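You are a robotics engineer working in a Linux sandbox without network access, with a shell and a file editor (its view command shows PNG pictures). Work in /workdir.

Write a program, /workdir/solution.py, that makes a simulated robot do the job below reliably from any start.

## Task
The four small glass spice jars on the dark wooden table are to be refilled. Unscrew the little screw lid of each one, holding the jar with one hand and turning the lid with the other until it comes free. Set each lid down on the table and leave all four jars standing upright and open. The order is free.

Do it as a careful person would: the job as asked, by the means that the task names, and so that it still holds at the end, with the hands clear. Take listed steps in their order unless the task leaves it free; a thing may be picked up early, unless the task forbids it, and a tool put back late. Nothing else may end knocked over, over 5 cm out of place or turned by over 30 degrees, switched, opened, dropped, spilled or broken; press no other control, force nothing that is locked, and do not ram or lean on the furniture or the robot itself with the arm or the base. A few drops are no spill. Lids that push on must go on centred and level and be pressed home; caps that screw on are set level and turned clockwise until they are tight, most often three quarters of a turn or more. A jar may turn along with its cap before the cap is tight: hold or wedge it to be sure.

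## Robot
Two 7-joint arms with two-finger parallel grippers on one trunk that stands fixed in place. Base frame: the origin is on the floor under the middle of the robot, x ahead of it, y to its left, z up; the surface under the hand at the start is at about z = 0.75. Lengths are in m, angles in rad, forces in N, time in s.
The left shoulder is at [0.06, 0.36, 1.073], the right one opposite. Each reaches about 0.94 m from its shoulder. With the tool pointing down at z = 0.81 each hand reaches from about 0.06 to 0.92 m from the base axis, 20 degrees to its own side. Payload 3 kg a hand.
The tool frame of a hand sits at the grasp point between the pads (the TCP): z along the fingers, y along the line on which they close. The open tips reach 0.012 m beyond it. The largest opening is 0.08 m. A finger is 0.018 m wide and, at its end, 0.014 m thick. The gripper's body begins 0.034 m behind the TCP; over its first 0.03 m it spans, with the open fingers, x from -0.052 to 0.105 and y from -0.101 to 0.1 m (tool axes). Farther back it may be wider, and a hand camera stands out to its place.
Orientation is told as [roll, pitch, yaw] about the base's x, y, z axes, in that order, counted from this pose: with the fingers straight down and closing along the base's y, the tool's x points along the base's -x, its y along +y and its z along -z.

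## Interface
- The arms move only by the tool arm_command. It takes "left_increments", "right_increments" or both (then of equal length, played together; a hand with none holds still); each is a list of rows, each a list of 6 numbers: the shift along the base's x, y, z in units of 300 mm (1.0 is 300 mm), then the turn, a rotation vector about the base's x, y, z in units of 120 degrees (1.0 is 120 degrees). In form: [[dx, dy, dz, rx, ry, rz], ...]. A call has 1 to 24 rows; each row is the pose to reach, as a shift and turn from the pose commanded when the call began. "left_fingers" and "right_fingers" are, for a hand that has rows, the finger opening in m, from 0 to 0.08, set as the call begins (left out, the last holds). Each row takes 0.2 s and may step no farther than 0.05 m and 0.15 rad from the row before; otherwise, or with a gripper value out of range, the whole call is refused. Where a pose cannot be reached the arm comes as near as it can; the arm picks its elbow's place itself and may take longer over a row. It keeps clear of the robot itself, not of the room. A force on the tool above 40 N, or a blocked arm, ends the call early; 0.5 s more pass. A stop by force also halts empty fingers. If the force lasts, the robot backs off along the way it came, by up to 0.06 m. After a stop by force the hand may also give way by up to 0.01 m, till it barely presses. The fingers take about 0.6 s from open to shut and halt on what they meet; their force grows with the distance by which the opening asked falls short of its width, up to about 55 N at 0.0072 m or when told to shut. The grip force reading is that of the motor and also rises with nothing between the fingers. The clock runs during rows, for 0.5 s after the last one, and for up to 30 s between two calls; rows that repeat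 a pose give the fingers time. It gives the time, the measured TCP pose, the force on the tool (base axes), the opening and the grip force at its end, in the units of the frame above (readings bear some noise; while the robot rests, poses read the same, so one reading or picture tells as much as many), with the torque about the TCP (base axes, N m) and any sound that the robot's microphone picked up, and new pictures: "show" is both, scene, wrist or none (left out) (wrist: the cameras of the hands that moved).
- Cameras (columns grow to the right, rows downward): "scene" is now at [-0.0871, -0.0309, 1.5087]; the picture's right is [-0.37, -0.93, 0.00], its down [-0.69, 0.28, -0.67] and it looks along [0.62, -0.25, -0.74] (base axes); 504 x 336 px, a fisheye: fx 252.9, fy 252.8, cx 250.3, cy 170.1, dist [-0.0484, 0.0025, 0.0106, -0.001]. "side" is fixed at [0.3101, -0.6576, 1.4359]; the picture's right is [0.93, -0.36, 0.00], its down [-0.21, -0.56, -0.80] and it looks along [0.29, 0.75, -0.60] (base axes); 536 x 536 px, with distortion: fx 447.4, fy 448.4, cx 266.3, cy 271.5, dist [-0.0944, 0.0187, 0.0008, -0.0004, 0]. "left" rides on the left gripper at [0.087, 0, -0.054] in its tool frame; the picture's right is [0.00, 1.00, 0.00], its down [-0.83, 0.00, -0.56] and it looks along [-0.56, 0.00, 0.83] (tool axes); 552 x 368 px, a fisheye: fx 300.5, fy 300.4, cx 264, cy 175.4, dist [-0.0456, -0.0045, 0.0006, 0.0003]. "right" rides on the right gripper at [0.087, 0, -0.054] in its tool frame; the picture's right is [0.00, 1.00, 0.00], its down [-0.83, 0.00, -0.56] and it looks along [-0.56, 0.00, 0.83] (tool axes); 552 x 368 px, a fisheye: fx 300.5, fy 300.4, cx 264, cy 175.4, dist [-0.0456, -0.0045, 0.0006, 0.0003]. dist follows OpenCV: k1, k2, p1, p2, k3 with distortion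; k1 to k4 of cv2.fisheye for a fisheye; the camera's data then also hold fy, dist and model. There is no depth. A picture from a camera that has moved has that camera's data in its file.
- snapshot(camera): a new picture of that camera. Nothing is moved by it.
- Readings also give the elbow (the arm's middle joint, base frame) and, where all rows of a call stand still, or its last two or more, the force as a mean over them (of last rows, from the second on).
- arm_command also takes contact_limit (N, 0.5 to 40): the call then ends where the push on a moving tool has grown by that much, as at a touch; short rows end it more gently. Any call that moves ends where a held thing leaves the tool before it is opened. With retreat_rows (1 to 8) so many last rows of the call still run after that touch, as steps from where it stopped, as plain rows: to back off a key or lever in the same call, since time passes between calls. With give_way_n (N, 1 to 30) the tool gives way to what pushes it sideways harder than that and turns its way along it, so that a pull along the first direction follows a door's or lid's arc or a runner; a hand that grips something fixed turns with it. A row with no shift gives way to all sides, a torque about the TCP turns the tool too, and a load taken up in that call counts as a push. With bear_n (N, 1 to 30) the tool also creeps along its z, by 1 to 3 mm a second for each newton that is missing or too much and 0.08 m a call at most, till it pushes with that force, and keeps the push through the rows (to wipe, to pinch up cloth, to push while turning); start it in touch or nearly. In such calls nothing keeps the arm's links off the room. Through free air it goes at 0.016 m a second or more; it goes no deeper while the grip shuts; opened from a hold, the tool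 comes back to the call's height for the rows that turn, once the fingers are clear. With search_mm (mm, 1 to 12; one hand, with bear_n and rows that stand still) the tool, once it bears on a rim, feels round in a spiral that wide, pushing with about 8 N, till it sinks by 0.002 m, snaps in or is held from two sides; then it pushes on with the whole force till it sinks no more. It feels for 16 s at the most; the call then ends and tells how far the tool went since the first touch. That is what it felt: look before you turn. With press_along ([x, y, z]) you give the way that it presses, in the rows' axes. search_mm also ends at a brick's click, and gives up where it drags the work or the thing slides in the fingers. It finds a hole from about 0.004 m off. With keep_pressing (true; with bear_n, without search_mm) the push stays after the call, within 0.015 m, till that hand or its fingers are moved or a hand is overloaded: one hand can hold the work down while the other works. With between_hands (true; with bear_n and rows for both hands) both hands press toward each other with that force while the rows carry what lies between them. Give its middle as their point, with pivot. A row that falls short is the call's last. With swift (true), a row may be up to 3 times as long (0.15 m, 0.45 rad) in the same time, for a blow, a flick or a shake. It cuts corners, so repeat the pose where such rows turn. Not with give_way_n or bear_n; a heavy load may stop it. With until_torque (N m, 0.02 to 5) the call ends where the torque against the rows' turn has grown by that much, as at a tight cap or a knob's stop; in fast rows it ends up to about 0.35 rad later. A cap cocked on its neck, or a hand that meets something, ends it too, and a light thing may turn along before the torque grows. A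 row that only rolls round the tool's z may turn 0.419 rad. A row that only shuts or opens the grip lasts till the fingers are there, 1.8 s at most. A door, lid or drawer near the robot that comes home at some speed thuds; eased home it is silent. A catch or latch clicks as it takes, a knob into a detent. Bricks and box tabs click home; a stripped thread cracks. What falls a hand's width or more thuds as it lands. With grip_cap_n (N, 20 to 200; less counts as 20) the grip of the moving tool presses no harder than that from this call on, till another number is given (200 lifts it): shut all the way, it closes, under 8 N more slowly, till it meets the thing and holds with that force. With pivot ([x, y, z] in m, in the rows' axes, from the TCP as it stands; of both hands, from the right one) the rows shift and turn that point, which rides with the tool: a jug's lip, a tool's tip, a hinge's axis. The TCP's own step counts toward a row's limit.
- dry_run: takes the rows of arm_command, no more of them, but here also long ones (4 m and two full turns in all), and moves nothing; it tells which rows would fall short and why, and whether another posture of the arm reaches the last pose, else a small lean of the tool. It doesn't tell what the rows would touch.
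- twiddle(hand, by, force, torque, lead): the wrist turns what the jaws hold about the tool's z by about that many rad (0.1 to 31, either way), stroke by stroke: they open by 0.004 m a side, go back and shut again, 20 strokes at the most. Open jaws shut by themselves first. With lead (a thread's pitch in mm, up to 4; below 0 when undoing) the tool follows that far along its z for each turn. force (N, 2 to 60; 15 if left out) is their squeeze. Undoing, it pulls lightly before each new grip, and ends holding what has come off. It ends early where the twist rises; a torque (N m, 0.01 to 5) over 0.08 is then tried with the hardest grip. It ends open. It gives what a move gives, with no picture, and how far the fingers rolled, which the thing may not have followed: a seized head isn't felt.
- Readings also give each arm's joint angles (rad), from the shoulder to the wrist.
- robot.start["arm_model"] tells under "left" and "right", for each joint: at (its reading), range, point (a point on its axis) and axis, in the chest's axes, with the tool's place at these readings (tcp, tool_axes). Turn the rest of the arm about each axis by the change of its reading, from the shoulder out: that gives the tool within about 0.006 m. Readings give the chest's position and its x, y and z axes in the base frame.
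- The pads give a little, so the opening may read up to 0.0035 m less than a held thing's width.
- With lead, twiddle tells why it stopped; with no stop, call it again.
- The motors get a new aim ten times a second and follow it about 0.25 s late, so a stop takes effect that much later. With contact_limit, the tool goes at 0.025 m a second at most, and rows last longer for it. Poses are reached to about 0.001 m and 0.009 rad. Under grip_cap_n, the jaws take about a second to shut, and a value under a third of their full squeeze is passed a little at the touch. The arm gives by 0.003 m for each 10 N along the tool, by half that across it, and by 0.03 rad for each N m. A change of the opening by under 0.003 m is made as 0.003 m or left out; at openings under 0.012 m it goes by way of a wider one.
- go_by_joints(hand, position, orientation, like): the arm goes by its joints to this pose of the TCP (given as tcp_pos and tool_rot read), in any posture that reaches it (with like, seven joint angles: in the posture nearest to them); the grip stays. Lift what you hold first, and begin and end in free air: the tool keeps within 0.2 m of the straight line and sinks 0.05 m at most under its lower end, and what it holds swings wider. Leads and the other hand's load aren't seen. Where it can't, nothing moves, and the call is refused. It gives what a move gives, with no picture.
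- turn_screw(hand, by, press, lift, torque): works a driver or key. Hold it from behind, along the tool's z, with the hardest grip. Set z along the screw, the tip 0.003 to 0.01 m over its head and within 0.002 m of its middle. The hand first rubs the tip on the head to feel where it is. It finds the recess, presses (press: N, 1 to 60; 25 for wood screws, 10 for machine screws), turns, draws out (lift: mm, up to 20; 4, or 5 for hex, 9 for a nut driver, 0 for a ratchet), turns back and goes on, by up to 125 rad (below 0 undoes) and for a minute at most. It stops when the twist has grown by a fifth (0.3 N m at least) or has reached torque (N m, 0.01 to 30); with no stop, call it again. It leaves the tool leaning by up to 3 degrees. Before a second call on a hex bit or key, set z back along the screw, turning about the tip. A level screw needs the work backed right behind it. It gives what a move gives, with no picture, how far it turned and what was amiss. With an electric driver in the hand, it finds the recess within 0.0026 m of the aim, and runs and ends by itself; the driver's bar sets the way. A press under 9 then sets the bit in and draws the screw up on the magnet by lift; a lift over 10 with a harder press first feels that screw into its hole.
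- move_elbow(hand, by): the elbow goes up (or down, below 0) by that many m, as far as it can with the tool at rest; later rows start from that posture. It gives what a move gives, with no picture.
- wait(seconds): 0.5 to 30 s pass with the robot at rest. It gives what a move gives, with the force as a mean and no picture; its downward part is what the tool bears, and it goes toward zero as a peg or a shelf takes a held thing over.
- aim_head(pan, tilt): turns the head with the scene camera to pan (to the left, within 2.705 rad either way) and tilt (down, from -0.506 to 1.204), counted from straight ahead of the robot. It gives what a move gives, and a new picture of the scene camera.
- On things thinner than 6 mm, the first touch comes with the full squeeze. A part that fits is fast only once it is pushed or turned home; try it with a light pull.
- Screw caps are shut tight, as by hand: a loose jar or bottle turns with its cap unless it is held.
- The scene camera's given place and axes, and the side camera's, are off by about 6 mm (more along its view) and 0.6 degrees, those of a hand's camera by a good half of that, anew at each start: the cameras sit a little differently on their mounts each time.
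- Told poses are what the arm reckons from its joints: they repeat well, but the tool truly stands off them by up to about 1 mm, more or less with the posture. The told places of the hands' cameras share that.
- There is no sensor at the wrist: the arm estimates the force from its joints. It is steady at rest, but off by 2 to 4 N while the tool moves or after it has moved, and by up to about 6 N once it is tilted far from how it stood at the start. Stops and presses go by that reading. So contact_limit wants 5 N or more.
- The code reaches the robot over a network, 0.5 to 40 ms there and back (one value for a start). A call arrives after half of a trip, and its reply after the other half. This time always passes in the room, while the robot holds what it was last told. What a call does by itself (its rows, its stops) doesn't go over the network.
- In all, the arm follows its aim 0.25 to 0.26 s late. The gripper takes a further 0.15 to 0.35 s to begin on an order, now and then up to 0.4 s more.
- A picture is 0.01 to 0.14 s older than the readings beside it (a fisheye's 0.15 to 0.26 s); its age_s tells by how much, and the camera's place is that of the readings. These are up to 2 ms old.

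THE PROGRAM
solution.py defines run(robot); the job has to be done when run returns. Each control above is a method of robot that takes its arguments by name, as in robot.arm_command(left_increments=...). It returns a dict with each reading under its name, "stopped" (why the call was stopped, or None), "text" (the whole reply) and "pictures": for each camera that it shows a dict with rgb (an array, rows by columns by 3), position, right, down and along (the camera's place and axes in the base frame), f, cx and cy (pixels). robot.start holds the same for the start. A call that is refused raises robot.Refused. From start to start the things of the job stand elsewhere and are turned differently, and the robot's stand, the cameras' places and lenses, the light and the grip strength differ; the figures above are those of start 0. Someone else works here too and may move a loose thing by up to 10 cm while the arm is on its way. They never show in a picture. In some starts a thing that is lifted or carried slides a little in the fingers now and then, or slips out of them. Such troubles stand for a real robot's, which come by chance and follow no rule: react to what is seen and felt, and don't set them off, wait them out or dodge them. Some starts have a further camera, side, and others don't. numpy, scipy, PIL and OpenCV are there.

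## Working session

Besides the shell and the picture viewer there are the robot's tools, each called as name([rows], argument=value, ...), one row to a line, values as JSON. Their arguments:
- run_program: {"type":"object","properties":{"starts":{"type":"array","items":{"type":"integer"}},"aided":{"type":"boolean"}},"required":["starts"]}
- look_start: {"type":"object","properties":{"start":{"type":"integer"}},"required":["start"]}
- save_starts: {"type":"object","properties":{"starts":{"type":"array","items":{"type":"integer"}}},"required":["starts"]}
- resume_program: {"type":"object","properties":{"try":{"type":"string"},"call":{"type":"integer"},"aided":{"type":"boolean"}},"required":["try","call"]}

Start 0 reads:
time: 0.0
left_tcp_pos: [0.5754, 0.2237, 0.986]
left_tool_rot: [0.0, 0.0, 0.0]
left_force: [0.0, 0.0, 0.0]
left_ft_torque: [0.0, 0.0, 0.0]
left_gripper_width: 0.08
left_grasp_force: 0.1
left_joint angles: [0.164, 0.061, 0.094, 2.227, -0.007, 0.853, 0.265]
left_elbow: [0.1591, 0.3361, 1.3831]
right_tcp_pos: [0.548, -0.2385, 1.059]
right_tool_rot: [0.0, 0.0, 0.0]
right_force: [0.0, 0.0, 0.0]
right_ft_torque: [0.0, 0.0, 0.0]
right_gripper_width: 0.08
right_grasp_force: 0.0
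right_joint angles: [0.141, -0.119, 0.099, 2.239, 0.014, 1.021, 0.234]
right_elbow: [0.1022, -0.346, 1.397]
chest position: [-0.0002, 0.0001, 1.0731]
chest axes: [[1.0, 0.0, 0.0], [0.0, 1.0, 0.0], [0.0, 0.0, 1.0]]
head pan, tilt: [-0.382, 0.834]
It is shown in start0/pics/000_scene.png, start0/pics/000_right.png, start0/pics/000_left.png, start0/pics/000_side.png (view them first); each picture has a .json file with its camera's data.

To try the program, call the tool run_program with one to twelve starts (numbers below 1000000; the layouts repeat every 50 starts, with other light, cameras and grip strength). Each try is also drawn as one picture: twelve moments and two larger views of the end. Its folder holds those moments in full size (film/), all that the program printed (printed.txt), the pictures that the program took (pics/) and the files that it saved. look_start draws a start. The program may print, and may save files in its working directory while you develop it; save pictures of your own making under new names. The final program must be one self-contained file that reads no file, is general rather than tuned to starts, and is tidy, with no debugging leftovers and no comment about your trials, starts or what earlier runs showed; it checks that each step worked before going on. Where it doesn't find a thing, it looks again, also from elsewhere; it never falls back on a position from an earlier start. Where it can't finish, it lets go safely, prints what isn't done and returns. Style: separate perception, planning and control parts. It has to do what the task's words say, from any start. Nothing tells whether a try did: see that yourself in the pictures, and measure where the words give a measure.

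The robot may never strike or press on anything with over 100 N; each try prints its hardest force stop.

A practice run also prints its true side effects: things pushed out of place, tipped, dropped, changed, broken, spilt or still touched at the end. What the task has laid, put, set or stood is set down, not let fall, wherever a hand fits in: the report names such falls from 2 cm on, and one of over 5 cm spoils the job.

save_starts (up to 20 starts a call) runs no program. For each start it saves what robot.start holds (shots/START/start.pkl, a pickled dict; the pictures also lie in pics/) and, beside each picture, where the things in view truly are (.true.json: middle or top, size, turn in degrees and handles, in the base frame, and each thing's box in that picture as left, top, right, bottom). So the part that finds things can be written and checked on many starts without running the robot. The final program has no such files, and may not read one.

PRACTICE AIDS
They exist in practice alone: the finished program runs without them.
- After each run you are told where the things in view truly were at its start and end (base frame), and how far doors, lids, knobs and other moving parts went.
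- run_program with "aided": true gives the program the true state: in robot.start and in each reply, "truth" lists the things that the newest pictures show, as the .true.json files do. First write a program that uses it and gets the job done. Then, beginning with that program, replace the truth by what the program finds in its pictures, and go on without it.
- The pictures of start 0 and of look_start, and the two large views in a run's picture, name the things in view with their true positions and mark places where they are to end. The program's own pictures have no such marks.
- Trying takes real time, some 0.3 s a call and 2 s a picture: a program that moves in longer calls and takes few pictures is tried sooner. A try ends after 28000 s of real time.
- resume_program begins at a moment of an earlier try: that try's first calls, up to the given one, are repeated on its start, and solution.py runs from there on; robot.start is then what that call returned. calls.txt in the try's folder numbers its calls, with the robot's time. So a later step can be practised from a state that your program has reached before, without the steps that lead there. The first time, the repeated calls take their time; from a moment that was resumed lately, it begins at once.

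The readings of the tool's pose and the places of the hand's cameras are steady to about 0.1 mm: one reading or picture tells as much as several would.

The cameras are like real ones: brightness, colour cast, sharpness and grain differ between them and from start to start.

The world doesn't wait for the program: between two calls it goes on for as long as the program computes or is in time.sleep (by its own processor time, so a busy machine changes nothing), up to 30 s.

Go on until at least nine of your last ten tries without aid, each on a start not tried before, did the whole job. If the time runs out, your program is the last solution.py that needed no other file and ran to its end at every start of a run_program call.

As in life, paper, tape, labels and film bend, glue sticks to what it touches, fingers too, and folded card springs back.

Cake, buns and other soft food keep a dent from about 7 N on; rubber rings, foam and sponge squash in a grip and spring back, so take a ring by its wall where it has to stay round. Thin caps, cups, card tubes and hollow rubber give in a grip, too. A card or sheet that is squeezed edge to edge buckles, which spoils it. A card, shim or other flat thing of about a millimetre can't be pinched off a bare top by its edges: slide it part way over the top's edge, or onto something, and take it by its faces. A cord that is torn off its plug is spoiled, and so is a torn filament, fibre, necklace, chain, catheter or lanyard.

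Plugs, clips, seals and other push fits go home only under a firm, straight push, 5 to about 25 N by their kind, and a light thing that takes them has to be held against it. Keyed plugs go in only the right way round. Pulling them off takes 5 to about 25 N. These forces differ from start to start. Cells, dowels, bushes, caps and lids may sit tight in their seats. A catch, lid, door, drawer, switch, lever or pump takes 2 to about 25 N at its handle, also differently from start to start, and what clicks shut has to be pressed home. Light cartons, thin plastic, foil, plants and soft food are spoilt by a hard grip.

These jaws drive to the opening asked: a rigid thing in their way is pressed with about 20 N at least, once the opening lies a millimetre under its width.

```bash
cd /workdir; ls -laR . | head -50; cat start0/pics/*.json; nproc; python3 -c "import cv2, numpy, scipy; print(cv2.__version__, numpy.__version__, scipy.__version__)"; pip list 2>/dev/null
```

```text
.:
total 16
drwxr-xr-x  4 agent agent 4096 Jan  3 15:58 .
drwxr-xr-x 22 root  root  4096 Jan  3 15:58 ..
drwxr-xr-x  2 agent agent 4096 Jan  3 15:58 pics
drwxr-xr-x  3 agent agent 4096 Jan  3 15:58 start0

./pics:
total 8
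drwxr-xr-x 2 agent agent 4096 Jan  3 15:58 .
drwxr-xr-x 4 agent agent 4096 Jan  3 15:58 ..

./start0:
total 12
drwxr-xr-x 3 agent agent 4096 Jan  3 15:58 .
drwxr-xr-x 4 agent agent 4096 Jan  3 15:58 ..
drwxr-xr-x 2 agent agent 4096 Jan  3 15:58 pics

./start0/pics:
total 1400
drwxr-xr-x 2 agent agent   4096 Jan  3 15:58 .
drwxr-xr-x 3 agent agent   4096 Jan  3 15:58 ..
-rw-r--r-- 1 agent agent    272 Jan  1  1970 000_left.json
-rw-r--r-- 1 agent agent 329488 Jan  1  1970 000_left.png
-rw-r--r-- 1 agent agent    270 Jan  1  1970 000_right.json
-rw-r--r-- 1 agent agent 346544 Jan  1  1970 000_right.png
-rw-r--r-- 1 agent agent    275 Jan  1  1970 000_scene.json
-rw-r--r-- 1 agent agent 247598 Jan  1  1970 000_scene.png
-rw-r--r-- 1 agent agent    276 Jan  1  1970 000_side.json
-rw-r--r-- 1 agent agent 475183 Jan  1  1970 000_side.png
{"position": [0.4905, 0.2239, 1.0401], "right": [-0.0005, 1.0, 0.0004], "down": [0.8273, 0.0001, 0.5617], "along": [0.5617, 0.0006, -0.8273], "f": 300.5, "cx": 264.0, "cy": 175.4, "fy": 300.4, "dist": [-0.0456, -0.0045, 0.0006, 0.0003], "model": "fisheye", "age_s": 0.211}{"position": [0.4614, -0.2383, 1.1123], "right": [-0.0003, 1.0, 0.0004], "down": [0.8273, -0.0, 0.5618], "along": [0.5618, 0.0005, -0.8273], "f": 300.5, "cx": 264.0, "cy": 175.4, "fy": 300.4, "dist": [-0.0456, -0.0045, 0.0006, 0.0003], "model": "fisheye", "age_s": 0.19}{"position": [-0.0871, -0.0309, 1.5087], "right": [-0.3733, -0.9277, 0.0], "down": [-0.6874, 0.2766, -0.6715], "along": [0.623, -0.2507, -0.741], "f": 252.9, "cx": 250.3, "cy": 170.1, "fy": 252.8, "dist": [-0.0484, 0.0025, 0.0106, -0.001], "model": "fisheye", "age_s": 0.224}{"position": [0.3101, -0.6576, 1.4359], "right": [0.9334, -0.3588, 0.0], "down": [-0.2136, -0.5557, -0.8035], "along": [0.2883, 0.75, -0.5953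], "f": 447.4, "cx": 266.3, "cy": 271.5, "fy": 448.4, "dist": [-0.0944, 0.0187, 0.0008, -0.0004, 0], "model": "radial", "age_s": 0.096}2
4.12.0 2.3.5 1.16.1
```

View /workdir/start0/pics/000_scene.png

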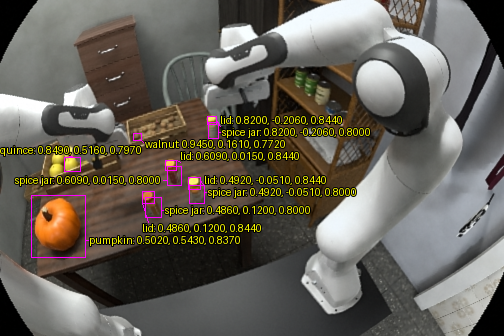

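View /workdir/start0/pics/000_right.png

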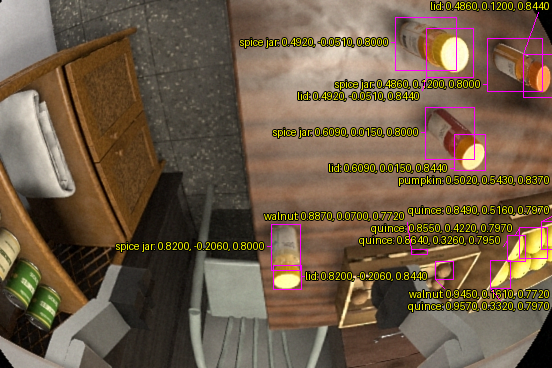

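View /workdir/start0/pics/000_left.png

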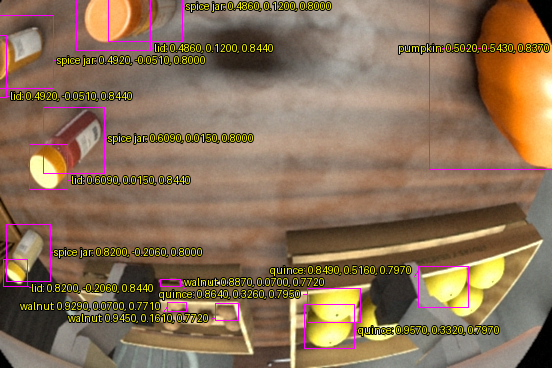

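View /workdir/start0/pics/000_side.png

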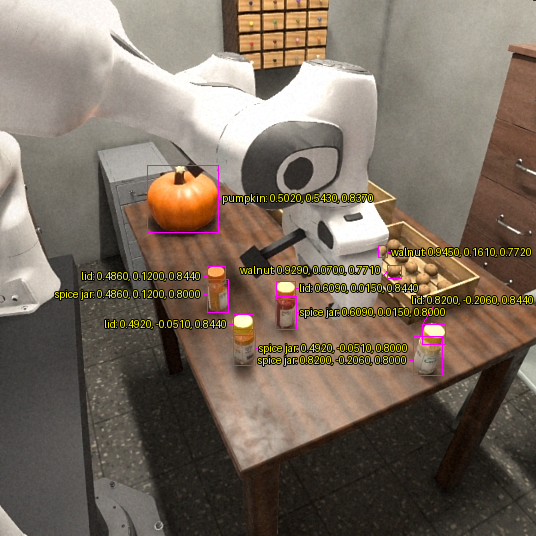

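save_starts(starts=[0,1,2,3,4,5,6,7,8,9,10,11,12,13,14,15,16,17,18,19])

```text
shots/0: start.pkl, pics/000_scene.true.json, pics/000_right.true.json, pics/000_left.true.json, pics/000_side.true.json
shots/1: start.pkl, pics/000_scene.true.json, pics/000_right.true.json, pics/000_left.true.json, pics/000_side.true.json
shots/2: start.pkl, pics/000_scene.true.json, pics/000_right.true.json, pics/000_left.true.json, pics/000_side.true.json
shots/3: start.pkl, pics/000_scene.true.json, pics/000_right.true.json, pics/000_left.true.json, pics/000_side.true.json
shots/4: start.pkl, pics/000_scene.true.json, pics/000_right.true.json, pics/000_left.true.json, pics/000_side.true.json
shots/5: start.pkl, pics/000_scene.true.json, pics/000_right.true.json, pics/000_left.true.json, pics/000_side.true.json
shots/6: start.pkl, pics/000_scene.true.json, pics/000_right.true.json, pics/000_left.true.json, pics/000_side.true.json
shots/7: start.pkl, pics/000_scene.true.json, pics/000_right.true.json, pics/000_left.true.json, pics/000_side.true.json
shots/8: start.pkl, pics/000_scene.true.json, pics/000_right.true.json, pics/000_left.true.json, pics/000_side.true.json
shots/9: start.pkl, pics/000_scene.true.json, pics/000_right.true.json, pics/000_left.true.json, pics/000_side.true.json
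shots/10: start.pkl, pics/000_scene.true.json, pics/000_right.true.json, pics/000_left.true.json, pics/000_side.true.json
shots/11: start.pkl, pics/000_scene.true.json, pics/000_right.true.json, pics/000_left.true.json, pics/000_side.true.json
shots/12: start.pkl, pics/000_scene.true.json, pics/000_right.true.json, pics/000_left.true.json, pics/000_side.true.json
shots/13: start.pkl, pics/000_scene.true.json, pics/000_right.true.json, pics/000_left.true.json, pics/000_side.true.json
shots/14: start.pkl, pics/000_scene.true.json, pics/000_right.true.json, pics/000_left.true.json, pics/000_side.true.json
shots/15: start.pkl, pics/000_scene.true.json, pics/000_right.true.json, pics/000_left.true.json, pics/000_side.true.json
shots/16: start.pkl, pics/000_scene.true.json, pics/000_right.true.json, pics/000_left.true.json, pics/000_side.true.json
shots/17: start.pkl, pics/000_scene.true.json, pics/000_right.true.json, pics/000_left.true.json, pics/000_side.true.json
shots/18: start.pkl, pics/000_scene.true.json, pics/000_right.true.json, pics/000_left.true.json, pics/000_side.true.json
shots/19: start.pkl, pics/000_scene.true.json, pics/000_right.true.json, pics/000_left.true.json, pics/000_side.true.json
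```

```bash
cd /workdir; ls -R shots/0; cat shots/0/pics/000_scene.true.json; echo; python3 -c "
import pickle
d=pickle.load(open('shots/0/start.pkl','rb'))
for k,v in d.items():
    if k=='pictures':
        for c,p in v.items(): print(c,{kk:(vv.shape if hasattr(vv,'shape') else vv) for kk,vv in p.items()})
    else: print(k,repr(v))
"
```

```text
shots/0:
pics
start.pkl

shots/0/pics:
000_left.json
000_left.png
000_left.true.json
000_right.json
000_right.png
000_right.true.json
000_scene.json
000_scene.png
000_scene.true.json
000_side.json
000_side.png
000_side.true.json
{"time_s": 0.0, "things": [{"name": "spice jar", "centre": [0.486, 0.12, 0.8], "size": [0.043, 0.043, 0.1], "yaw": 124.0, "tilt": 0, "foot_top_z": [0.75, 0.85], "box": [145, 197, 161, 217]}, {"name": "spice jar", "centre": [0.492, -0.051, 0.8], "size": [0.043, 0.043, 0.1], "yaw": -77.0, "tilt": 0, "foot_top_z": [0.75, 0.85], "box": [189, 185, 204, 203]}, {"name": "spice jar", "centre": [0.609, 0.015, 0.8], "size": [0.043, 0.043, 0.1], "yaw": 79.0, "tilt": 0, "foot_top_z": [0.75, 0.85], "box": [167, 166, 181, 185]}, {"name": "spice jar", "centre": [0.82, -0.206, 0.8], "size": [0.043, 0.043, 0.1], "yaw": -10.0, "tilt": 0, "foot_top_z": [0.75, 0.85], "box": [208, 122, 218, 138]}, {"name": "lid", "centre": [0.486, 0.12, 0.844], "size": [0.039, 0.039, 0.018], "yaw": 124.0, "tilt": 0, "foot_top_z": [0.835, 0.853], "box": [142, 191, 154, 203]}, {"name": "lid", "centre": [0.609, 0.015, 0.844], "size": [0.039, 0.039, 0.018], "yaw": 79.0, "tilt": 0, "foot_top_z": [0.835, 0.853], "box": [165, 160, 176, 170]}, {"name": "lid", "centre": [0.492, -0.051, 0.844], "size": [0.039, 0.039, 0.018], "yaw": -77.0, "tilt": 0, "foot_top_z": [0.835, 0.853], "box": [188, 177, 200, 189]}, {"name": "lid", "centre": [0.82, -0.206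, 0.844], "size": [0.039, 0.039, 0.018], "yaw": -10.0, "tilt": 0, "foot_top_z": [0.835, 0.853], "box": [207, 116, 216, 124]}, {"name": "quince", "centre": [0.864, 0.326, 0.795], "size": [0.077, 0.073, 0.078], "yaw": -169.0, "tilt": 0, "foot_top_z": [0.756, 0.834]}, {"name": "pumpkin", "centre": [0.502, 0.543, 0.837], "size": [0.21, 0.21, 0.175], "yaw": -86.0, "tilt": 0, "foot_top_z": [0.75, 0.925], "box": [31, 195, 85, 257]}, {"name": "quince", "centre": [0.855, 0.422, 0.797], "size": [0.081, 0.077, 0.082], "yaw": -152.0, "tilt": 0, "foot_top_z": [0.756, 0.838]}, {"name": "walnut", "centre": [0.887, 0.07, 0.772], "size": [0.038, 0.033, 0.033], "yaw": -93.0, "tilt": 0, "foot_top_z": [0.756, 0.789]}, {"name": "walnut", "centre": [0.945, 0.161, 0.772], "size": [0.038, 0.033, 0.033], "yaw": 73.0, "tilt": 0, "foot_top_z": [0.756, 0.789], "box": [133, 133, 141, 140]}, {"name": "quince", "centre": [0.957, 0.332, 0.797], "size": [0.081, 0.077, 0.082], "yaw": -17.0, "tilt": 0, "foot_top_z": [0.756, 0.838]}, {"name": "walnut", "centre": [0.929, 0.07, 0.771], "size": [0.035, 0.03, 0.029], "yaw": -166.0, "tilt": 0, "foot_top_z": [0.756, 0.785]}, {"name": "quince", "centre": [0.849, 0.516, 0.797], "size": [0.081, 0.077, 0.082], "yaw": -50.0, "tilt": 0, "foot_top_z": [0.756, 0.838], "box": [64, 157, 80, 171]}]}
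stopped None
text 'time: 0.0\nleft_tcp_pos: [0.5754, 0.2237, 0.986]\nleft_tool_rot: [0.0, 0.0, 0.0]\nleft_force: [0.0, 0.0, 0.0]\nleft_ft_torque: [0.0, 0.0, 0.0]\nleft_gripper_width: 0.08\nleft_grasp_force: 0.1\nleft_joint angles: [0.164, 0.061, 0.094, 2.227, -0.007, 0.853, 0.265]\nleft_elbow: [0.1591, 0.3361, 1.3831]\nright_tcp_pos: [0.548, -0.2385, 1.059]\nright_tool_rot: [0.0, 0.0, 0.0]\nright_force: [0.0, 0.0, 0.0]\nright_ft_torque: [0.0, 0.0, 0.0]\nright_gripper_width: 0.08\nright_grasp_force: 0.0\nright_joint angles: [0.141, -0.119, 0.099, 2.239, 0.014, 1.021, 0.234]\nright_elbow: [0.1022, -0.346, 1.397]\nchest position: [-0.0002, 0.0001, 1.0731]\nchest axes: [[1.0, 0.0, 0.0], [0.0, 1.0, 0.0], [0.0, 0.0, 1.0]]\nhead pan, tilt: [-0.382, 0.834]'
time 0.0
left_tcp_pos [0.5754, 0.2237, 0.986]
left_tool_rot [0.0, 0.0, 0.0]
left_force [0.0, 0.0, 0.0]
left_ft_torque [0.0, 0.0, 0.0]
left_gripper_width 0.08
left_grasp_force 0.1
left_joint angles [0.164, 0.061, 0.094, 2.227, -0.007, 0.853, 0.265]
left_elbow [0.1591, 0.3361, 1.3831]
right_tcp_pos [0.548, -0.2385, 1.059]
right_tool_rot [0.0, 0.0, 0.0]
right_force [0.0, 0.0, 0.0]
right_ft_torque [0.0, 0.0, 0.0]
right_gripper_width 0.08
right_grasp_force 0.0
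right_joint angles [0.141, -0.119, 0.099, 2.239, 0.014, 1.021, 0.234]
right_elbow [0.1022, -0.346, 1.397]
chest position [-0.0002, 0.0001, 1.0731]
chest axes [[1.0, 0.0, 0.0], [0.0, 1.0, 0.0], [0.0, 0.0, 1.0]]
head pan, tilt [-0.382, 0.834]
scene {'position': (3,), 'right': (3,), 'down': (3,), 'along': (3,), 'f': 252.9, 'cx': 250.3, 'cy': 170.1, 'fy': 252.8, 'dist': (4,), 'model': 'fisheye', 'age_s': 0.224, 'rgb': (336, 504, 3)}
right {'position': (3,), 'right': (3,), 'down': (3,), 'along': (3,), 'f': 300.5, 'cx': 264.0, 'cy': 175.4, 'fy': 300.4, 'dist': (4,), 'model': 'fisheye', 'age_s': 0.19, 'rgb': (368, 552, 3)}
left {'position': (3,), 'right': (3,), 'down': (3,), 'along': (3,), 'f': 300.5, 'cx': 264.0, 'cy': 175.4, 'fy': 300.4, 'dist': (4,), 'model': 'fisheye', 'age_s': 0.211, 'rgb': (368, 552, 3)}
side {'position': (3,), 'right': (3,), 'down': (3,), 'along': (3,), 'f': 447.4, 'cx': 266.3, 'cy': 271.5, 'fy': 448.4, 'dist': (5,), 'model': 'radial', 'age_s': 0.096, 'rgb': (536, 536, 3)}
arm_model {'left': {'at': [0.16424, 0.06144, 0.09512, 2.22704, -0.00785, 0.85364, 0.26442], 'range': [[-2.86234, 2.86234], [-1.72788, 1.72788], [-2.86234, 2.86234], [0.10472, 3.03687], [-2.86234, 2.86234], [-0.57596, 3.12414], [-3.64774, 2.07694]], 'point': [[0.06, 0.36, 0.0], [0.06, 0.36, 0.0], [0.0791, 0.3568, 0.3154], [0.1587, 0.3357, 0.3104], [0.4906, 0.2466, 0.1201], [0.4906, 0.2466, 0.1201], [0.5755, 0.2236, 0.0131]], 'axis': [[0.0, 0.0, -1.0], [0.1635, 0.9865, 0.0], [-0.0606, 0.01, -0.9981], [0.2563, 0.9666, -0.0058], [-0.7274, 0.1968, 0.6574], [0.2613, 0.9653, 0.0], [0.0003, -0.0001, 1.0]], 'slides': [False, False, False, False, False, False, False], 'tcp': [0.5755, 0.2236, -0.0869], 'tool_axes': [[-1.0, -0.0001, 0.0003], [-0.0001, 1.0, 0.0001], [-0.0003, 0.0001, -1.0]]}, 'right':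 {'at': [0.1419, -0.11921, 0.09948, 2.23996, 0.01396, 1.02067, 0.23335], 'range': [[-2.86234, 2.86234], [-1.72788, 1.72788], [-2.86234, 2.86234], [0.10472, 3.03687], [-2.86234, 2.86234], [-0.57596, 3.12414], [-3.64774, 2.07694]], 'point': [[0.06, -0.36, 0.0], [0.06, -0.36, 0.0], [0.0228, -0.3653, 0.3138], [0.1023, -0.3457, 0.3235], [0.4624, -0.2588, 0.193], [0.4624, -0.2588, 0.193], [0.548, -0.2385, 0.086]], 'axis': [[0.0, 0.0, 1.0], [-0.1415, 0.9899, 0.0], [-0.1178, -0.0168, 0.9929], [-0.2384, 0.9711, -0.0118], [0.8292, 0.1972, -0.523], [-0.2314, 0.9729, 0.0001], [-0.0003, 0.0, -1.0]], 'slides': [False, False, False, False, False, False, False], 'tcp': [0.548, -0.2385, -0.014], 'tool_axes': [[-1.0, -0.0001, 0.0003], [-0.0001, 1.0, 0.0], [-0.0003, 0.0, -1.0]]}}
```

save_starts(starts=[20,21,22,23,24,25,26,27,28,29,30,31,32,33,34,35,36,37,38,39])

```text
shots/20: start.pkl, pics/000_scene.true.json, pics/000_right.true.json, pics/000_left.true.json, pics/000_side.true.json
shots/21: start.pkl, pics/000_scene.true.json, pics/000_right.true.json, pics/000_left.true.json, pics/000_side.true.json
shots/22: start.pkl, pics/000_scene.true.json, pics/000_right.true.json, pics/000_left.true.json, pics/000_side.true.json
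shots/23: start.pkl, pics/000_scene.true.json, pics/000_right.true.json, pics/000_left.true.json, pics/000_side.true.json
shots/24: start.pkl, pics/000_scene.true.json, pics/000_right.true.json, pics/000_left.true.json, pics/000_side.true.json
shots/25: start.pkl, pics/000_scene.true.json, pics/000_right.true.json, pics/000_left.true.json, pics/000_side.true.json
shots/26: start.pkl, pics/000_scene.true.json, pics/000_right.true.json, pics/000_left.true.json, pics/000_side.true.json
shots/27: start.pkl, pics/000_scene.true.json, pics/000_right.true.json, pics/000_left.true.json, pics/000_side.true.json
shots/28: start.pkl, pics/000_scene.true.json, pics/000_right.true.json, pics/000_left.true.json, pics/000_side.true.json
shots/29: start.pkl, pics/000_scene.true.json, pics/000_right.true.json, pics/000_left.true.json, pics/000_side.true.json
shots/30: start.pkl, pics/000_scene.true.json, pics/000_right.true.json, pics/000_left.true.json, pics/000_side.true.json
shots/31: start.pkl, pics/000_scene.true.json, pics/000_right.true.json, pics/000_left.true.json, pics/000_side.true.json
shots/32: start.pkl, pics/000_scene.true.json, pics/000_right.true.json, pics/000_left.true.json, pics/000_side.true.json
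shots/33: start.pkl, pics/000_scene.true.json, pics/000_right.true.json, pics/000_left.true.json, pics/000_side.true.json
shots/34: start.pkl, pics/000_scene.true.json, pics/000_right.true.json, pics/000_left.true.json, pics/000_side.true.json
shots/35: start.pkl, pics/000_scene.true.json, pics/000_right.true.json, pics/000_left.true.json, pics/000_side.true.json
shots/36: start.pkl, pics/000_scene.true.json, pics/000_right.true.json, pics/000_left.true.json, pics/000_side.true.json
shots/37: start.pkl, pics/000_scene.true.json, pics/000_right.true.json, pics/000_left.true.json, pics/000_side.true.json
shots/38: start.pkl, pics/000_scene.true.json, pics/000_right.true.json, pics/000_left.true.json, pics/000_side.true.json
shots/39: start.pkl, pics/000_scene.true.json, pics/000_right.true.json, pics/000_left.true.json, pics/000_side.true.json
```

```bash
cd /workdir; mkdir -p dev; cat > dev/common.py <<'E'
import pickle, json, glob, os, numpy as np
def load(s):
    d=pickle.load(open(f'/workdir/shots/{s}/start.pkl','rb'))
    things={}
    for f in glob.glob(f'/workdir/shots/{s}/pics/*.true.json'):
        for t in json.load(open(f))['things']:
            things[(t['name'],tuple(t['centre']))]=t
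    return d,list(things.values())
E
cd dev; python3 -c "
from common import *
for s in range(40):
    d,T=load(s)
    print(s,list(d['pictures']),'L',d['left_tcp_pos'],'R',d['right_tcp_pos'],d['head pan, tilt'],d['chest position'],d['pictures']['scene']['rgb'].shape,d['pictures']['left']['rgb'].shape)
    print('   jars',[(t['centre'],t['size']) for t in T if t['name']=='spice jar'])
    print('   lids',set((t['centre'][2],tuple(t['size'])) for t in T if t['name']=='lid'))
    print('   other',sorted(set(t['name'] for t in T if t['name'] not in('lid','spice jar'))))
"
```

```text
0 ['scene', 'right', 'left', 'side'] L [0.5754, 0.2237, 0.986] R [0.548, -0.2385, 1.059] [-0.382, 0.834] [-0.0002, 0.0001, 1.0731] (336, 504, 3) (368, 552, 3)
   jars [([0.486, 0.12, 0.8], [0.043, 0.043, 0.1]), ([0.492, -0.051, 0.8], [0.043, 0.043, 0.1]), ([0.609, 0.015, 0.8], [0.043, 0.043, 0.1]), ([0.82, -0.206, 0.8], [0.043, 0.043, 0.1])]
   lids {(0.844, (0.039, 0.039, 0.018))}
   other ['pumpkin', 'quince', 'walnut']
1 ['scene', 'right', 'left', 'side'] L [0.4799, 0.0726, 1.0259] R [0.4405, -0.2975, 1.0736] [0.017, 0.555] [-0.0002, -0.0001, 1.0728] (336, 504, 3) (368, 552, 3)
   jars [([0.464, -0.068, 0.8], [0.043, 0.043, 0.1]), ([0.422, -0.221, 0.8], [0.043, 0.043, 0.1]), ([0.621, -0.096, 0.8], [0.043, 0.043, 0.1]), ([0.735, -0.074, 0.8], [0.043, 0.043, 0.1])]
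   lids {(0.844, (0.039, 0.039, 0.018))}
   other []
2 ['scene', 'right', 'left', 'side'] L [0.405, 0.0698, 1.09] R [0.4172, -0.374, 1.0617] [-0.257, 0.942] [0.0, 0.0001, 1.0731] (336, 504, 3) (368, 552, 3)
   jars [([0.518, 0.038, 0.8], [0.043, 0.043, 0.1]), ([0.498, -0.246, 0.8], [0.043, 0.043, 0.1]), ([0.438, -0.039, 0.8], [0.043, 0.043, 0.1]), ([0.587, -0.277, 0.8], [0.043, 0.043, 0.1])]
   lids {(0.844, (0.039, 0.039, 0.018))}
   other []
3 ['scene', 'right', 'left', 'side'] L [0.5979, 0.1955, 1.0813] R [0.4872, -0.2844, 1.0431] [-0.058, 0.548] [-0.0001, 0.0001, 1.0729] (336, 504, 3) (368, 552, 3)
   jars [([0.421, -0.109, 0.8], [0.043, 0.043, 0.1]), ([0.468, -0.2, 0.8], [0.043, 0.043, 0.1]), ([0.714, 0.171, 0.8], [0.043, 0.043, 0.1]), ([0.617, -0.266, 0.8], [0.043, 0.043, 0.1])]
   lids {(0.844, (0.039, 0.039, 0.018))}
   other ['pumpkin', 'quince']
4 ['scene', 'right', 'left', 'side'] L [0.5234, 0.3853, 0.9891] R [0.4055, -0.0611, 1.0718] [-0.077, 1.162] [-0.0, 0.0002, 1.073] (336, 504, 3) (368, 552, 3)
   jars [([0.423, 0.156, 0.8], [0.043, 0.043, 0.1]), ([0.413, -0.16, 0.8], [0.043, 0.043, 0.1]), ([0.529, 0.237, 0.8], [0.043, 0.043, 0.1]), ([0.537, 0.062, 0.8], [0.043, 0.043, 0.1])]
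   lids {(0.844, (0.039, 0.039, 0.018))}
   other ['pumpkin', 'quince']
5 ['scene', 'right', 'left', 'side'] L [0.6594, 0.197, 1.053] R [0.5314, -0.2817, 0.9959] [0.454, 1.044] [0.0001, 0.0002, 1.073] (336, 504, 3) (368, 552, 3)
   jars [([0.621, -0.098, 0.8], [0.043, 0.043, 0.1]), ([0.591, 0.065, 0.8], [0.043, 0.043, 0.1]), ([0.433, 0.156, 0.8], [0.043, 0.043, 0.1]), ([0.426, -0.143, 0.8], [0.043, 0.043, 0.1])]
   lids {(0.844, (0.039, 0.039, 0.018))}
   other ['pumpkin', 'quince', 'quince crate', 'walnut']
6 ['scene', 'right', 'left', 'side'] L [0.5121, 0.05, 0.9947] R [0.4345, -0.3373, 1.0085] [-0.349, 0.695] [-0.0001, -0.0001, 1.073] (336, 504, 3) (368, 552, 3)
   jars [([0.478, -0.248, 0.8], [0.043, 0.043, 0.1]), ([0.455, -0.158, 0.8], [0.043, 0.043, 0.1]), ([0.553, 0.025, 0.8], [0.043, 0.043, 0.1]), ([0.571, -0.242, 0.8], [0.043, 0.043, 0.1])]
   lids {(0.844, (0.039, 0.039, 0.018))}
   other ['quince', 'walnut', 'walnut crate']
7 ['scene', 'right', 'left', 'side'] L [0.5867, 0.1787, 1.0263] R [0.5094, -0.344, 0.9909] [-0.304, 0.693] [-0.0001, -0.0002, 1.0731] (336, 504, 3) (368, 552, 3)
   jars [([0.494, -0.224, 0.8], [0.043, 0.043, 0.1]), ([0.36, -0.099, 0.8], [0.043, 0.043, 0.1]), ([0.523, 0.164, 0.8], [0.043, 0.043, 0.1]), ([0.673, -0.088, 0.8], [0.043, 0.043, 0.1])]
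   lids {(0.844, (0.039, 0.039, 0.018))}
   other ['pumpkin', 'quince', 'walnut']
8 ['scene', 'right', 'left', 'side'] L [0.5618, 0.2618, 1.0895] R [0.4948, -0.2363, 1.0243] [-0.218, 0.97] [-0.0, 0.0, 1.0731] (336, 504, 3) (368, 552, 3)
   jars [([0.544, 0.004, 0.8], [0.043, 0.043, 0.1]), ([0.637, -0.02, 0.8], [0.043, 0.043, 0.1]), ([0.758, 0.091, 0.8], [0.043, 0.043, 0.1]), ([0.644, -0.154, 0.8], [0.043, 0.043, 0.1])]
   lids {(0.844, (0.039, 0.039, 0.018))}
   other ['pumpkin', 'quince']
9 ['scene', 'right', 'left', 'side'] L [0.462, 0.2239, 1.031] R [0.6126, -0.2891, 1.0104] [-0.445, 1.201] [-0.0001, -0.0, 1.0731] (336, 504, 3) (368, 552, 3)
   jars [([0.579, 0.113, 0.8], [0.043, 0.043, 0.1]), ([0.619, 0.012, 0.8], [0.043, 0.043, 0.1]), ([0.49, 0.108, 0.8], [0.043, 0.043, 0.1]), ([0.716, -0.21, 0.8], [0.043, 0.043, 0.1])]
   lids {(0.844, (0.039, 0.039, 0.018))}
   other ['pumpkin', 'walnut']
10 ['scene', 'right', 'left', 'side'] L [0.4778, 0.2423, 1.0539] R [0.6478, -0.2569, 1.0206] [0.442, 0.607] [-0.0, 0.0001, 1.0727] (336, 504, 3) (368, 552, 3)
   jars [([0.564, 0.078, 0.8], [0.043, 0.043, 0.1]), ([0.644, -0.067, 0.8], [0.043, 0.043, 0.1]), ([0.502, -0.087, 0.8], [0.043, 0.043, 0.1]), ([0.732, 0.031, 0.8], [0.043, 0.043, 0.1])]
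   lids {(0.844, (0.039, 0.039, 0.018))}
   other ['pumpkin', 'quince', 'walnut']
11 ['scene', 'right', 'left', 'side'] L [0.4817, 0.0567, 0.9998] R [0.4413, -0.3225, 1.0876] [-0.464, 1.201] [0.0001, -0.0001, 1.0731] (336, 504, 3) (368, 552, 3)
   jars [([0.366, 0.01, 0.8], [0.043, 0.043, 0.1]), ([0.59, -0.235, 0.8], [0.043, 0.043, 0.1]), ([0.567, -0.006, 0.8], [0.043, 0.043, 0.1]), ([0.753, -0.332, 0.8], [0.043, 0.043, 0.1])]
   lids {(0.844, (0.039, 0.039, 0.018))}
   other ['pumpkin', 'quince']
12 ['scene', 'right', 'left', 'side'] L [0.5799, 0.2715, 1.0202] R [0.5322, -0.2017, 1.0151] [-0.188, 1.127] [-0.0, -0.0002, 1.073] (336, 504, 3) (368, 552, 3)
   jars [([0.598, 0.118, 0.8], [0.043, 0.043, 0.1]), ([0.446, -0.025, 0.8], [0.043, 0.043, 0.1]), ([0.636, 0.252, 0.8], [0.043, 0.043, 0.1]), ([0.705, -0.227, 0.8], [0.043, 0.043, 0.1])]
   lids {(0.844, (0.039, 0.039, 0.018))}
   other ['pumpkin', 'quince', 'quince crate', 'walnut']
13 ['scene', 'right', 'left', 'side'] L [0.4805, 0.0661, 1.0091] R [0.512, -0.3876, 1.0053] [0.37, 1.023] [-0.0001, 0.0001, 1.0729] (336, 504, 3) (368, 552, 3)
   jars [([0.337, -0.149, 0.8], [0.043, 0.043, 0.1]), ([0.513, 0.001, 0.8], [0.043, 0.043, 0.1]), ([0.721, 0.046, 0.8], [0.043, 0.043, 0.1]), ([0.557, -0.261, 0.8], [0.043, 0.043, 0.1])]
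   lids {(0.844, (0.039, 0.039, 0.018))}
   other ['pumpkin', 'quince', 'walnut']
14 ['scene', 'right', 'left', 'side'] L [0.5903, 0.1914, 1.0139] R [0.4858, -0.224, 1.0081] [-0.169, 0.466] [0.0001, -0.0001, 1.073] (336, 504, 3) (368, 552, 3)
   jars [([0.614, 0.186, 0.8], [0.043, 0.043, 0.1]), ([0.593, -0.113, 0.8], [0.043, 0.043, 0.1]), ([0.62, 0.106, 0.8], [0.043, 0.043, 0.1]), ([0.57, -0.226, 0.8], [0.043, 0.043, 0.1])]
   lids {(0.844, (0.039, 0.039, 0.018))}
   other ['pumpkin', 'quince', 'quince crate']
15 ['scene', 'right', 'left', 'side'] L [0.4195, 0.3377, 1.0838] R [0.6856, -0.0434, 1.0426] [-0.25, 0.927] [-0.0001, -0.0, 1.0729] (336, 504, 3) (368, 552, 3)
   jars [([0.533, 0.283, 0.8], [0.043, 0.043, 0.1]), ([0.545, 0.21, 0.8], [0.043, 0.043, 0.1]), ([0.545, 0.098, 0.8], [0.043, 0.043, 0.1]), ([0.646, 0.252, 0.8], [0.043, 0.043, 0.1])]
   lids {(0.844, (0.039, 0.039, 0.018))}
   other ['pumpkin', 'walnut']
16 ['scene', 'right', 'left', 'side'] L [0.5498, 0.3265, 1.0116] R [0.4934, -0.1539, 0.9926] [-0.374, 1.154] [-0.0001, -0.0002, 1.0731] (336, 504, 3) (368, 552, 3)
   jars [([0.417, 0.193, 0.8], [0.043, 0.043, 0.1]), ([0.388, -0.06, 0.8], [0.043, 0.043, 0.1]), ([0.779, 0.035, 0.8], [0.043, 0.043, 0.1]), ([0.687, -0.01, 0.8], [0.043, 0.043, 0.1])]
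   lids {(0.844, (0.039, 0.039, 0.018))}
   other ['pumpkin', 'quince', 'quince crate', 'walnut']
17 ['scene', 'right', 'left', 'side'] L [0.5345, 0.4401, 1.0721] R [0.5379, -0.0002, 1.028] [0.51, 0.93] [0.0, -0.0, 1.0732] (336, 504, 3) (368, 552, 3)
   jars [([0.505, 0.385, 0.8], [0.043, 0.043, 0.1]), ([0.598, 0.035, 0.8], [0.043, 0.043, 0.1]), ([0.505, 0.18, 0.8], [0.043, 0.043, 0.1]), ([0.588, 0.238, 0.8], [0.043, 0.043, 0.1])]
   lids {(0.844, (0.039, 0.039, 0.018))}
   other ['pumpkin', 'quince', 'walnut']
18 ['scene', 'right', 'left', 'side'] L [0.4457, 0.3407, 1.0745] R [0.4064, -0.0577, 1.0836] [-0.117, 0.801] [-0.0001, 0.0, 1.0731] (336, 504, 3) (368, 552, 3)
   jars [([0.567, 0.115, 0.8], [0.043, 0.043, 0.1]), ([0.67, 0.077, 0.8], [0.043, 0.043, 0.1]), ([0.511, 0.261, 0.8], [0.043, 0.043, 0.1]), ([0.768, 0.07, 0.8], [0.043, 0.043, 0.1])]
   lids {(0.844, (0.039, 0.039, 0.018))}
   other ['pumpkin']
19 ['scene', 'right', 'left', 'side'] L [0.5647, 0.3061, 1.001] R [0.5863, -0.1424, 1.0156] [0.019, 0.935] [-0.0002, 0.0, 1.073] (336, 504, 3) (368, 552, 3)
   jars [([0.398, 0.178, 0.8], [0.043, 0.043, 0.1]), ([0.397, -0.019, 0.8], [0.043, 0.043, 0.1]), ([0.547, 0.175, 0.8], [0.043, 0.043, 0.1]), ([0.886, -0.165, 0.8], [0.043, 0.043, 0.1])]
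   lids {(0.844, (0.039, 0.039, 0.018))}
   other ['pumpkin', 'quince', 'quince crate', 'walnut']
20 ['scene', 'right', 'left', 'side'] L [0.4933, 0.2392, 1.0617] R [0.5306, -0.1396, 0.9992] [-0.154, 1.201] [-0.0, -0.0001, 1.0732] (336, 504, 3) (368, 552, 3)
   jars [([0.353, 0.042, 0.8], [0.043, 0.043, 0.1]), ([0.401, 0.18, 0.8], [0.043, 0.043, 0.1]), ([0.623, 0.147, 0.8], [0.043, 0.043, 0.1]), ([0.503, -0.093, 0.8], [0.043, 0.043, 0.1])]
   lids {(0.844, (0.039, 0.039, 0.018))}
   other ['pumpkin', 'walnut']
21 ['scene', 'right', 'left', 'side'] L [0.5018, 0.1734, 1.05] R [0.6187, -0.3281, 1.0122] [0.202, 0.469] [-0.0, -0.0, 1.0731] (336, 504, 3) (368, 552, 3)
   jars [([0.48, 0.125, 0.8], [0.043, 0.043, 0.1]), ([0.561, -0.255, 0.8], [0.043, 0.043, 0.1]), ([0.495, -0.042, 0.8], [0.043, 0.043, 0.1]), ([0.625, -0.183, 0.8], [0.043, 0.043, 0.1])]
   lids {(0.844, (0.039, 0.039, 0.018))}
   other ['pumpkin']
22 ['scene', 'right', 'left', 'side'] L [0.4181, 0.3285, 1.0103] R [0.5537, -0.101, 1.0301] [-0.014, 1.096] [-0.0001, 0.0002, 1.073] (336, 504, 3) (368, 552, 3)
   jars [([0.429, 0.051, 0.8], [0.043, 0.043, 0.1]), ([0.507, 0.004, 0.8], [0.043, 0.043, 0.1]), ([0.668, 0.338, 0.8], [0.043, 0.043, 0.1]), ([0.743, 0.027, 0.8], [0.043, 0.043, 0.1])]
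   lids {(0.844, (0.039, 0.039, 0.018))}
   other ['pumpkin', 'walnut', 'walnut crate']
23 ['scene', 'right', 'left', 'side'] L [0.4806, 0.0687, 1.0222] R [0.5529, -0.3687, 1.02] [-0.195, 0.534] [0.0001, 0.0001, 1.073] (336, 504, 3) (368, 552, 3)
   jars [([0.408, 0.082, 0.8], [0.043, 0.043, 0.1]), ([0.489, -0.278, 0.8], [0.043, 0.043, 0.1]), ([0.801, -0.215, 0.8], [0.043, 0.043, 0.1]), ([0.661, -0.272, 0.8], [0.043, 0.043, 0.1])]
   lids {(0.844, (0.039, 0.039, 0.018))}
   other []
24 ['scene', 'right', 'left', 'side'] L [0.5604, 0.2473, 1.0905] R [0.5146, -0.204, 1.0459] [-0.248, 0.597] [0.0, -0.0, 1.073] (336, 504, 3) (368, 552, 3)
   jars [([0.495, 0.236, 0.8], [0.043, 0.043, 0.1]), ([0.586, -0.068, 0.8], [0.043, 0.043, 0.1]), ([0.429, 0.04, 0.8], [0.043, 0.043, 0.1]), ([0.717, -0.154, 0.8], [0.043, 0.043, 0.1])]
   lids {(0.844, (0.039, 0.039, 0.018))}
   other ['pumpkin', 'quince', 'quince crate', 'walnut']
25 ['scene', 'right', 'left', 'side'] L [0.511, 0.2038, 0.9965] R [0.5005, -0.1485, 1.0644] [0.106, 0.67] [0.0001, 0.0001, 1.073] (336, 504, 3) (368, 552, 3)
   jars [([0.575, -0.045, 0.8], [0.043, 0.043, 0.1]), ([0.414, -0.242, 0.8], [0.043, 0.043, 0.1]), ([0.569, 0.291, 0.8], [0.043, 0.043, 0.1]), ([0.529, 0.066, 0.8], [0.043, 0.043, 0.1])]
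   lids {(0.844, (0.039, 0.039, 0.018))}
   other ['pumpkin', 'quince']
26 ['scene', 'right', 'left', 'side'] L [0.5717, 0.2939, 0.9932] R [0.4823, -0.2015, 1.0454] [-0.166, 0.991] [-0.0001, -0.0001, 1.073] (336, 504, 3) (368, 552, 3)
   jars [([0.556, -0.056, 0.8], [0.043, 0.043, 0.1]), ([0.46, 0.099, 0.8], [0.043, 0.043, 0.1]), ([0.663, 0.068, 0.8], [0.043, 0.043, 0.1]), ([0.553, 0.079, 0.8], [0.043, 0.043, 0.1])]
   lids {(0.844, (0.039, 0.039, 0.018))}
   other ['pumpkin', 'quince', 'quince crate', 'walnut']
27 ['scene', 'right', 'left', 'side'] L [0.5714, 0.1852, 0.9914] R [0.5382, -0.2974, 1.0356] [0.087, 0.742] [0.0, -0.0001, 1.0732] (336, 504, 3) (368, 552, 3)
   jars [([0.382, 0.156, 0.8], [0.043, 0.043, 0.1]), ([0.368, -0.115, 0.8], [0.043, 0.043, 0.1]), ([0.728, 0.004, 0.8], [0.043, 0.043, 0.1]), ([0.685, -0.196, 0.8], [0.043, 0.043, 0.1])]
   lids {(0.844, (0.039, 0.039, 0.018))}
   other ['pumpkin', 'quince', 'quince crate', 'walnut']
28 ['scene', 'right', 'left', 'side'] L [0.6805, 0.0409, 0.9995] R [0.5377, -0.3461, 1.0544] [0.361, 0.637] [-0.0, 0.0, 1.073] (336, 504, 3) (368, 552, 3)
   jars [([0.398, -0.226, 0.8], [0.043, 0.043, 0.1]), ([0.598, -0.177, 0.8], [0.043, 0.043, 0.1]), ([0.517, 0.139, 0.8], [0.043, 0.043, 0.1]), ([0.764, -0.33, 0.8], [0.043, 0.043, 0.1])]
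   lids {(0.844, (0.039, 0.039, 0.018))}
   other ['quince', 'walnut', 'walnut crate']
29 ['scene', 'right', 'left', 'side'] L [0.5643, 0.2329, 1.0579] R [0.5414, -0.2123, 1.0545] [-0.374, 0.632] [-0.0, 0.0001, 1.0729] (336, 504, 3) (368, 552, 3)
   jars [([0.522, 0.089, 0.8], [0.043, 0.043, 0.1]), ([0.506, -0.221, 0.8], [0.043, 0.043, 0.1]), ([0.582, -0.025, 0.8], [0.043, 0.043, 0.1]), ([0.656, 0.11, 0.8], [0.043, 0.043, 0.1])]
   lids {(0.844, (0.039, 0.039, 0.018))}
   other ['pumpkin', 'quince']
30 ['scene', 'right', 'left', 'side'] L [0.4357, 0.3261, 0.9822] R [0.6048, -0.1872, 1.0737] [0.115, 0.812] [-0.0, -0.0, 1.0728] (336, 504, 3) (368, 552, 3)
   jars [([0.505, -0.039, 0.8], [0.043, 0.043, 0.1]), ([0.535, 0.246, 0.8], [0.043, 0.043, 0.1]), ([0.67, 0.29, 0.8], [0.043, 0.043, 0.1]), ([0.732, -0.077, 0.8], [0.043, 0.043, 0.1])]
   lids {(0.844, (0.039, 0.039, 0.018))}
   other ['pumpkin', 'quince', 'walnut']
31 ['scene', 'right', 'left', 'side'] L [0.4622, 0.2341, 1.0832] R [0.5378, -0.1243, 0.9898] [-0.094, 1.066] [0.0001, 0.0, 1.0729] (336, 504, 3) (368, 552, 3)
   jars [([0.612, 0.235, 0.8], [0.043, 0.043, 0.1]), ([0.692, -0.133, 0.8], [0.043, 0.043, 0.1]), ([0.465, 0.21, 0.8], [0.043, 0.043, 0.1]), ([0.647, 0.001, 0.8], [0.043, 0.043, 0.1])]
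   lids {(0.844, (0.039, 0.039, 0.018))}
   other ['pumpkin', 'walnut']
32 ['scene', 'right', 'left', 'side'] L [0.5026, 0.1995, 0.9809] R [0.5955, -0.276, 1.0314] [0.024, 1.129] [-0.0001, 0.0001, 1.0732] (336, 504, 3) (368, 552, 3)
   jars [([0.41, -0.162, 0.8], [0.043, 0.043, 0.1]), ([0.557, -0.11, 0.8], [0.043, 0.043, 0.1]), ([0.731, 0.077, 0.8], [0.043, 0.043, 0.1]), ([0.637, -0.034, 0.8], [0.043, 0.043, 0.1])]
   lids {(0.844, (0.039, 0.039, 0.018))}
   other ['pumpkin', 'quince', 'walnut']
33 ['scene', 'right', 'left', 'side'] L [0.4818, 0.217, 1.0351] R [0.5357, -0.185, 0.9827] [-0.401, 1.136] [0.0002, -0.0, 1.0729] (336, 504, 3) (368, 552, 3)
   jars [([0.435, 0.217, 0.8], [0.043, 0.043, 0.1]), ([0.627, -0.255, 0.8], [0.043, 0.043, 0.1]), ([0.544, 0.011, 0.8], [0.043, 0.043, 0.1]), ([0.811, -0.001, 0.8], [0.043, 0.043, 0.1])]
   lids {(0.844, (0.039, 0.039, 0.018))}
   other ['pumpkin']
34 ['scene', 'right', 'left', 'side'] L [0.3741, 0.433, 1.0302] R [0.5317, -0.0382, 1.0741] [0.091, 0.4] [0.0001, -0.0001, 1.0731] (336, 504, 3) (368, 552, 3)
   jars [([0.553, 0.056, 0.8], [0.043, 0.043, 0.1]), ([0.62, 0.165, 0.8], [0.043, 0.043, 0.1]), ([0.687, 0.481, 0.8], [0.043, 0.043, 0.1]), ([0.693, 0.324, 0.8], [0.043, 0.043, 0.1])]
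   lids {(0.844, (0.039, 0.039, 0.018))}
   other ['pumpkin']
35 ['scene', 'right', 'left', 'side'] L [0.6137, 0.3147, 1.0566] R [0.5534, -0.2438, 0.9836] [0.33, 0.433] [-0.0002, 0.0001, 1.0729] (336, 504, 3) (368, 552, 3)
   jars [([0.637, 0.134, 0.8], [0.043, 0.043, 0.1]), ([0.581, -0.249, 0.8], [0.043, 0.043, 0.1]), ([0.488, 0.231, 0.8], [0.043, 0.043, 0.1]), ([0.537, -0.025, 0.8], [0.043, 0.043, 0.1])]
   lids {(0.844, (0.039, 0.039, 0.018))}
   other ['pumpkin', 'quince', 'quince crate', 'walnut']
36 ['scene', 'right', 'left', 'side'] L [0.523, 0.246, 1.0484] R [0.5791, -0.2723, 1.034] [0.218, 0.654] [-0.0, 0.0001, 1.0729] (336, 504, 3) (368, 552, 3)
   jars [([0.465, -0.033, 0.8], [0.043, 0.043, 0.1]), ([0.571, -0.036, 0.8], [0.043, 0.043, 0.1]), ([0.529, 0.245, 0.8], [0.043, 0.043, 0.1]), ([0.683, -0.168, 0.8], [0.043, 0.043, 0.1])]
   lids {(0.844, (0.039, 0.039, 0.018))}
   other ['pumpkin', 'quince', 'walnut']
37 ['scene', 'right', 'left', 'side'] L [0.6427, 0.1917, 1.0312] R [0.5573, -0.2691, 1.0466] [0.182, 0.518] [-0.0, 0.0, 1.0732] (336, 504, 3) (368, 552, 3)
   jars [([0.573, -0.061, 0.8], [0.043, 0.043, 0.1]), ([0.399, -0.045, 0.8], [0.043, 0.043, 0.1]), ([0.663, -0.124, 0.8], [0.043, 0.043, 0.1]), ([0.65, -0.034, 0.8], [0.043, 0.043, 0.1])]
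   lids {(0.844, (0.039, 0.039, 0.018))}
   other ['quince', 'walnut']
38 ['scene', 'right', 'left', 'side'] L [0.5348, 0.4199, 0.9831] R [0.6791, -0.1513, 0.9891] [0.159, 0.949] [-0.0, 0.0001, 1.0729] (336, 504, 3) (368, 552, 3)
   jars [([0.565, 0.098, 0.8], [0.043, 0.043, 0.1]), ([0.357, 0.208, 0.8], [0.043, 0.043, 0.1]), ([0.632, 0.122, 0.8], [0.043, 0.043, 0.1]), ([0.501, -0.044, 0.8], [0.043, 0.043, 0.1])]
   lids {(0.844, (0.039, 0.039, 0.018))}
   other ['pumpkin', 'walnut', 'walnut crate']
39 ['scene', 'right', 'left', 'side'] L [0.5082, 0.2651, 1.0603] R [0.5893, -0.2413, 1.0527] [-0.375, 0.845] [-0.0, -0.0002, 1.0728] (336, 504, 3) (368, 552, 3)
   jars [([0.578, 0.064, 0.8], [0.043, 0.043, 0.1]), ([0.624, -0.049, 0.8], [0.043, 0.043, 0.1]), ([0.698, 0.111, 0.8], [0.043, 0.043, 0.1]), ([0.718, -0.131, 0.8], [0.043, 0.043, 0.1])]
   lids {(0.844, (0.039, 0.039, 0.018))}
   other ['pumpkin', 'quince', 'walnut']
```

```bash
cd /workdir/dev; cat > mont.py <<'E'
from common import *
import cv2, sys
cam=sys.argv[1]; ss=[int(x) for x in sys.argv[3:]]; nc=int(sys.argv[2])
ims=[]
for s in ss:
    d,T=load(s); im=d['pictures'][cam]['rgb'].copy()
    cv2.putText(im,str(s),(5,20),0,0.7,(255,255,0),2); ims.append(im)
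while len(ims)%nc: ims.append(ims[0]*0)
M=np.vstack([np.hstack(ims[i:i+nc]) for i in range(0,len(ims),nc)])
cv2.imwrite(f'/workdir/dev/m_{cam}.png',M[...,::-1])
E
python3 mont.py side 4 1 2 3 4 5 6 7 8 9 10 11 12; python3 mont.py scene 4 1 2 3 4 5 6 7 8 9 10 11 12 13 14 15 16;  python3 mont.py left 3 1 2 3 4 5 6 7 8 9 10 11 12
```

```text
(no output)
```

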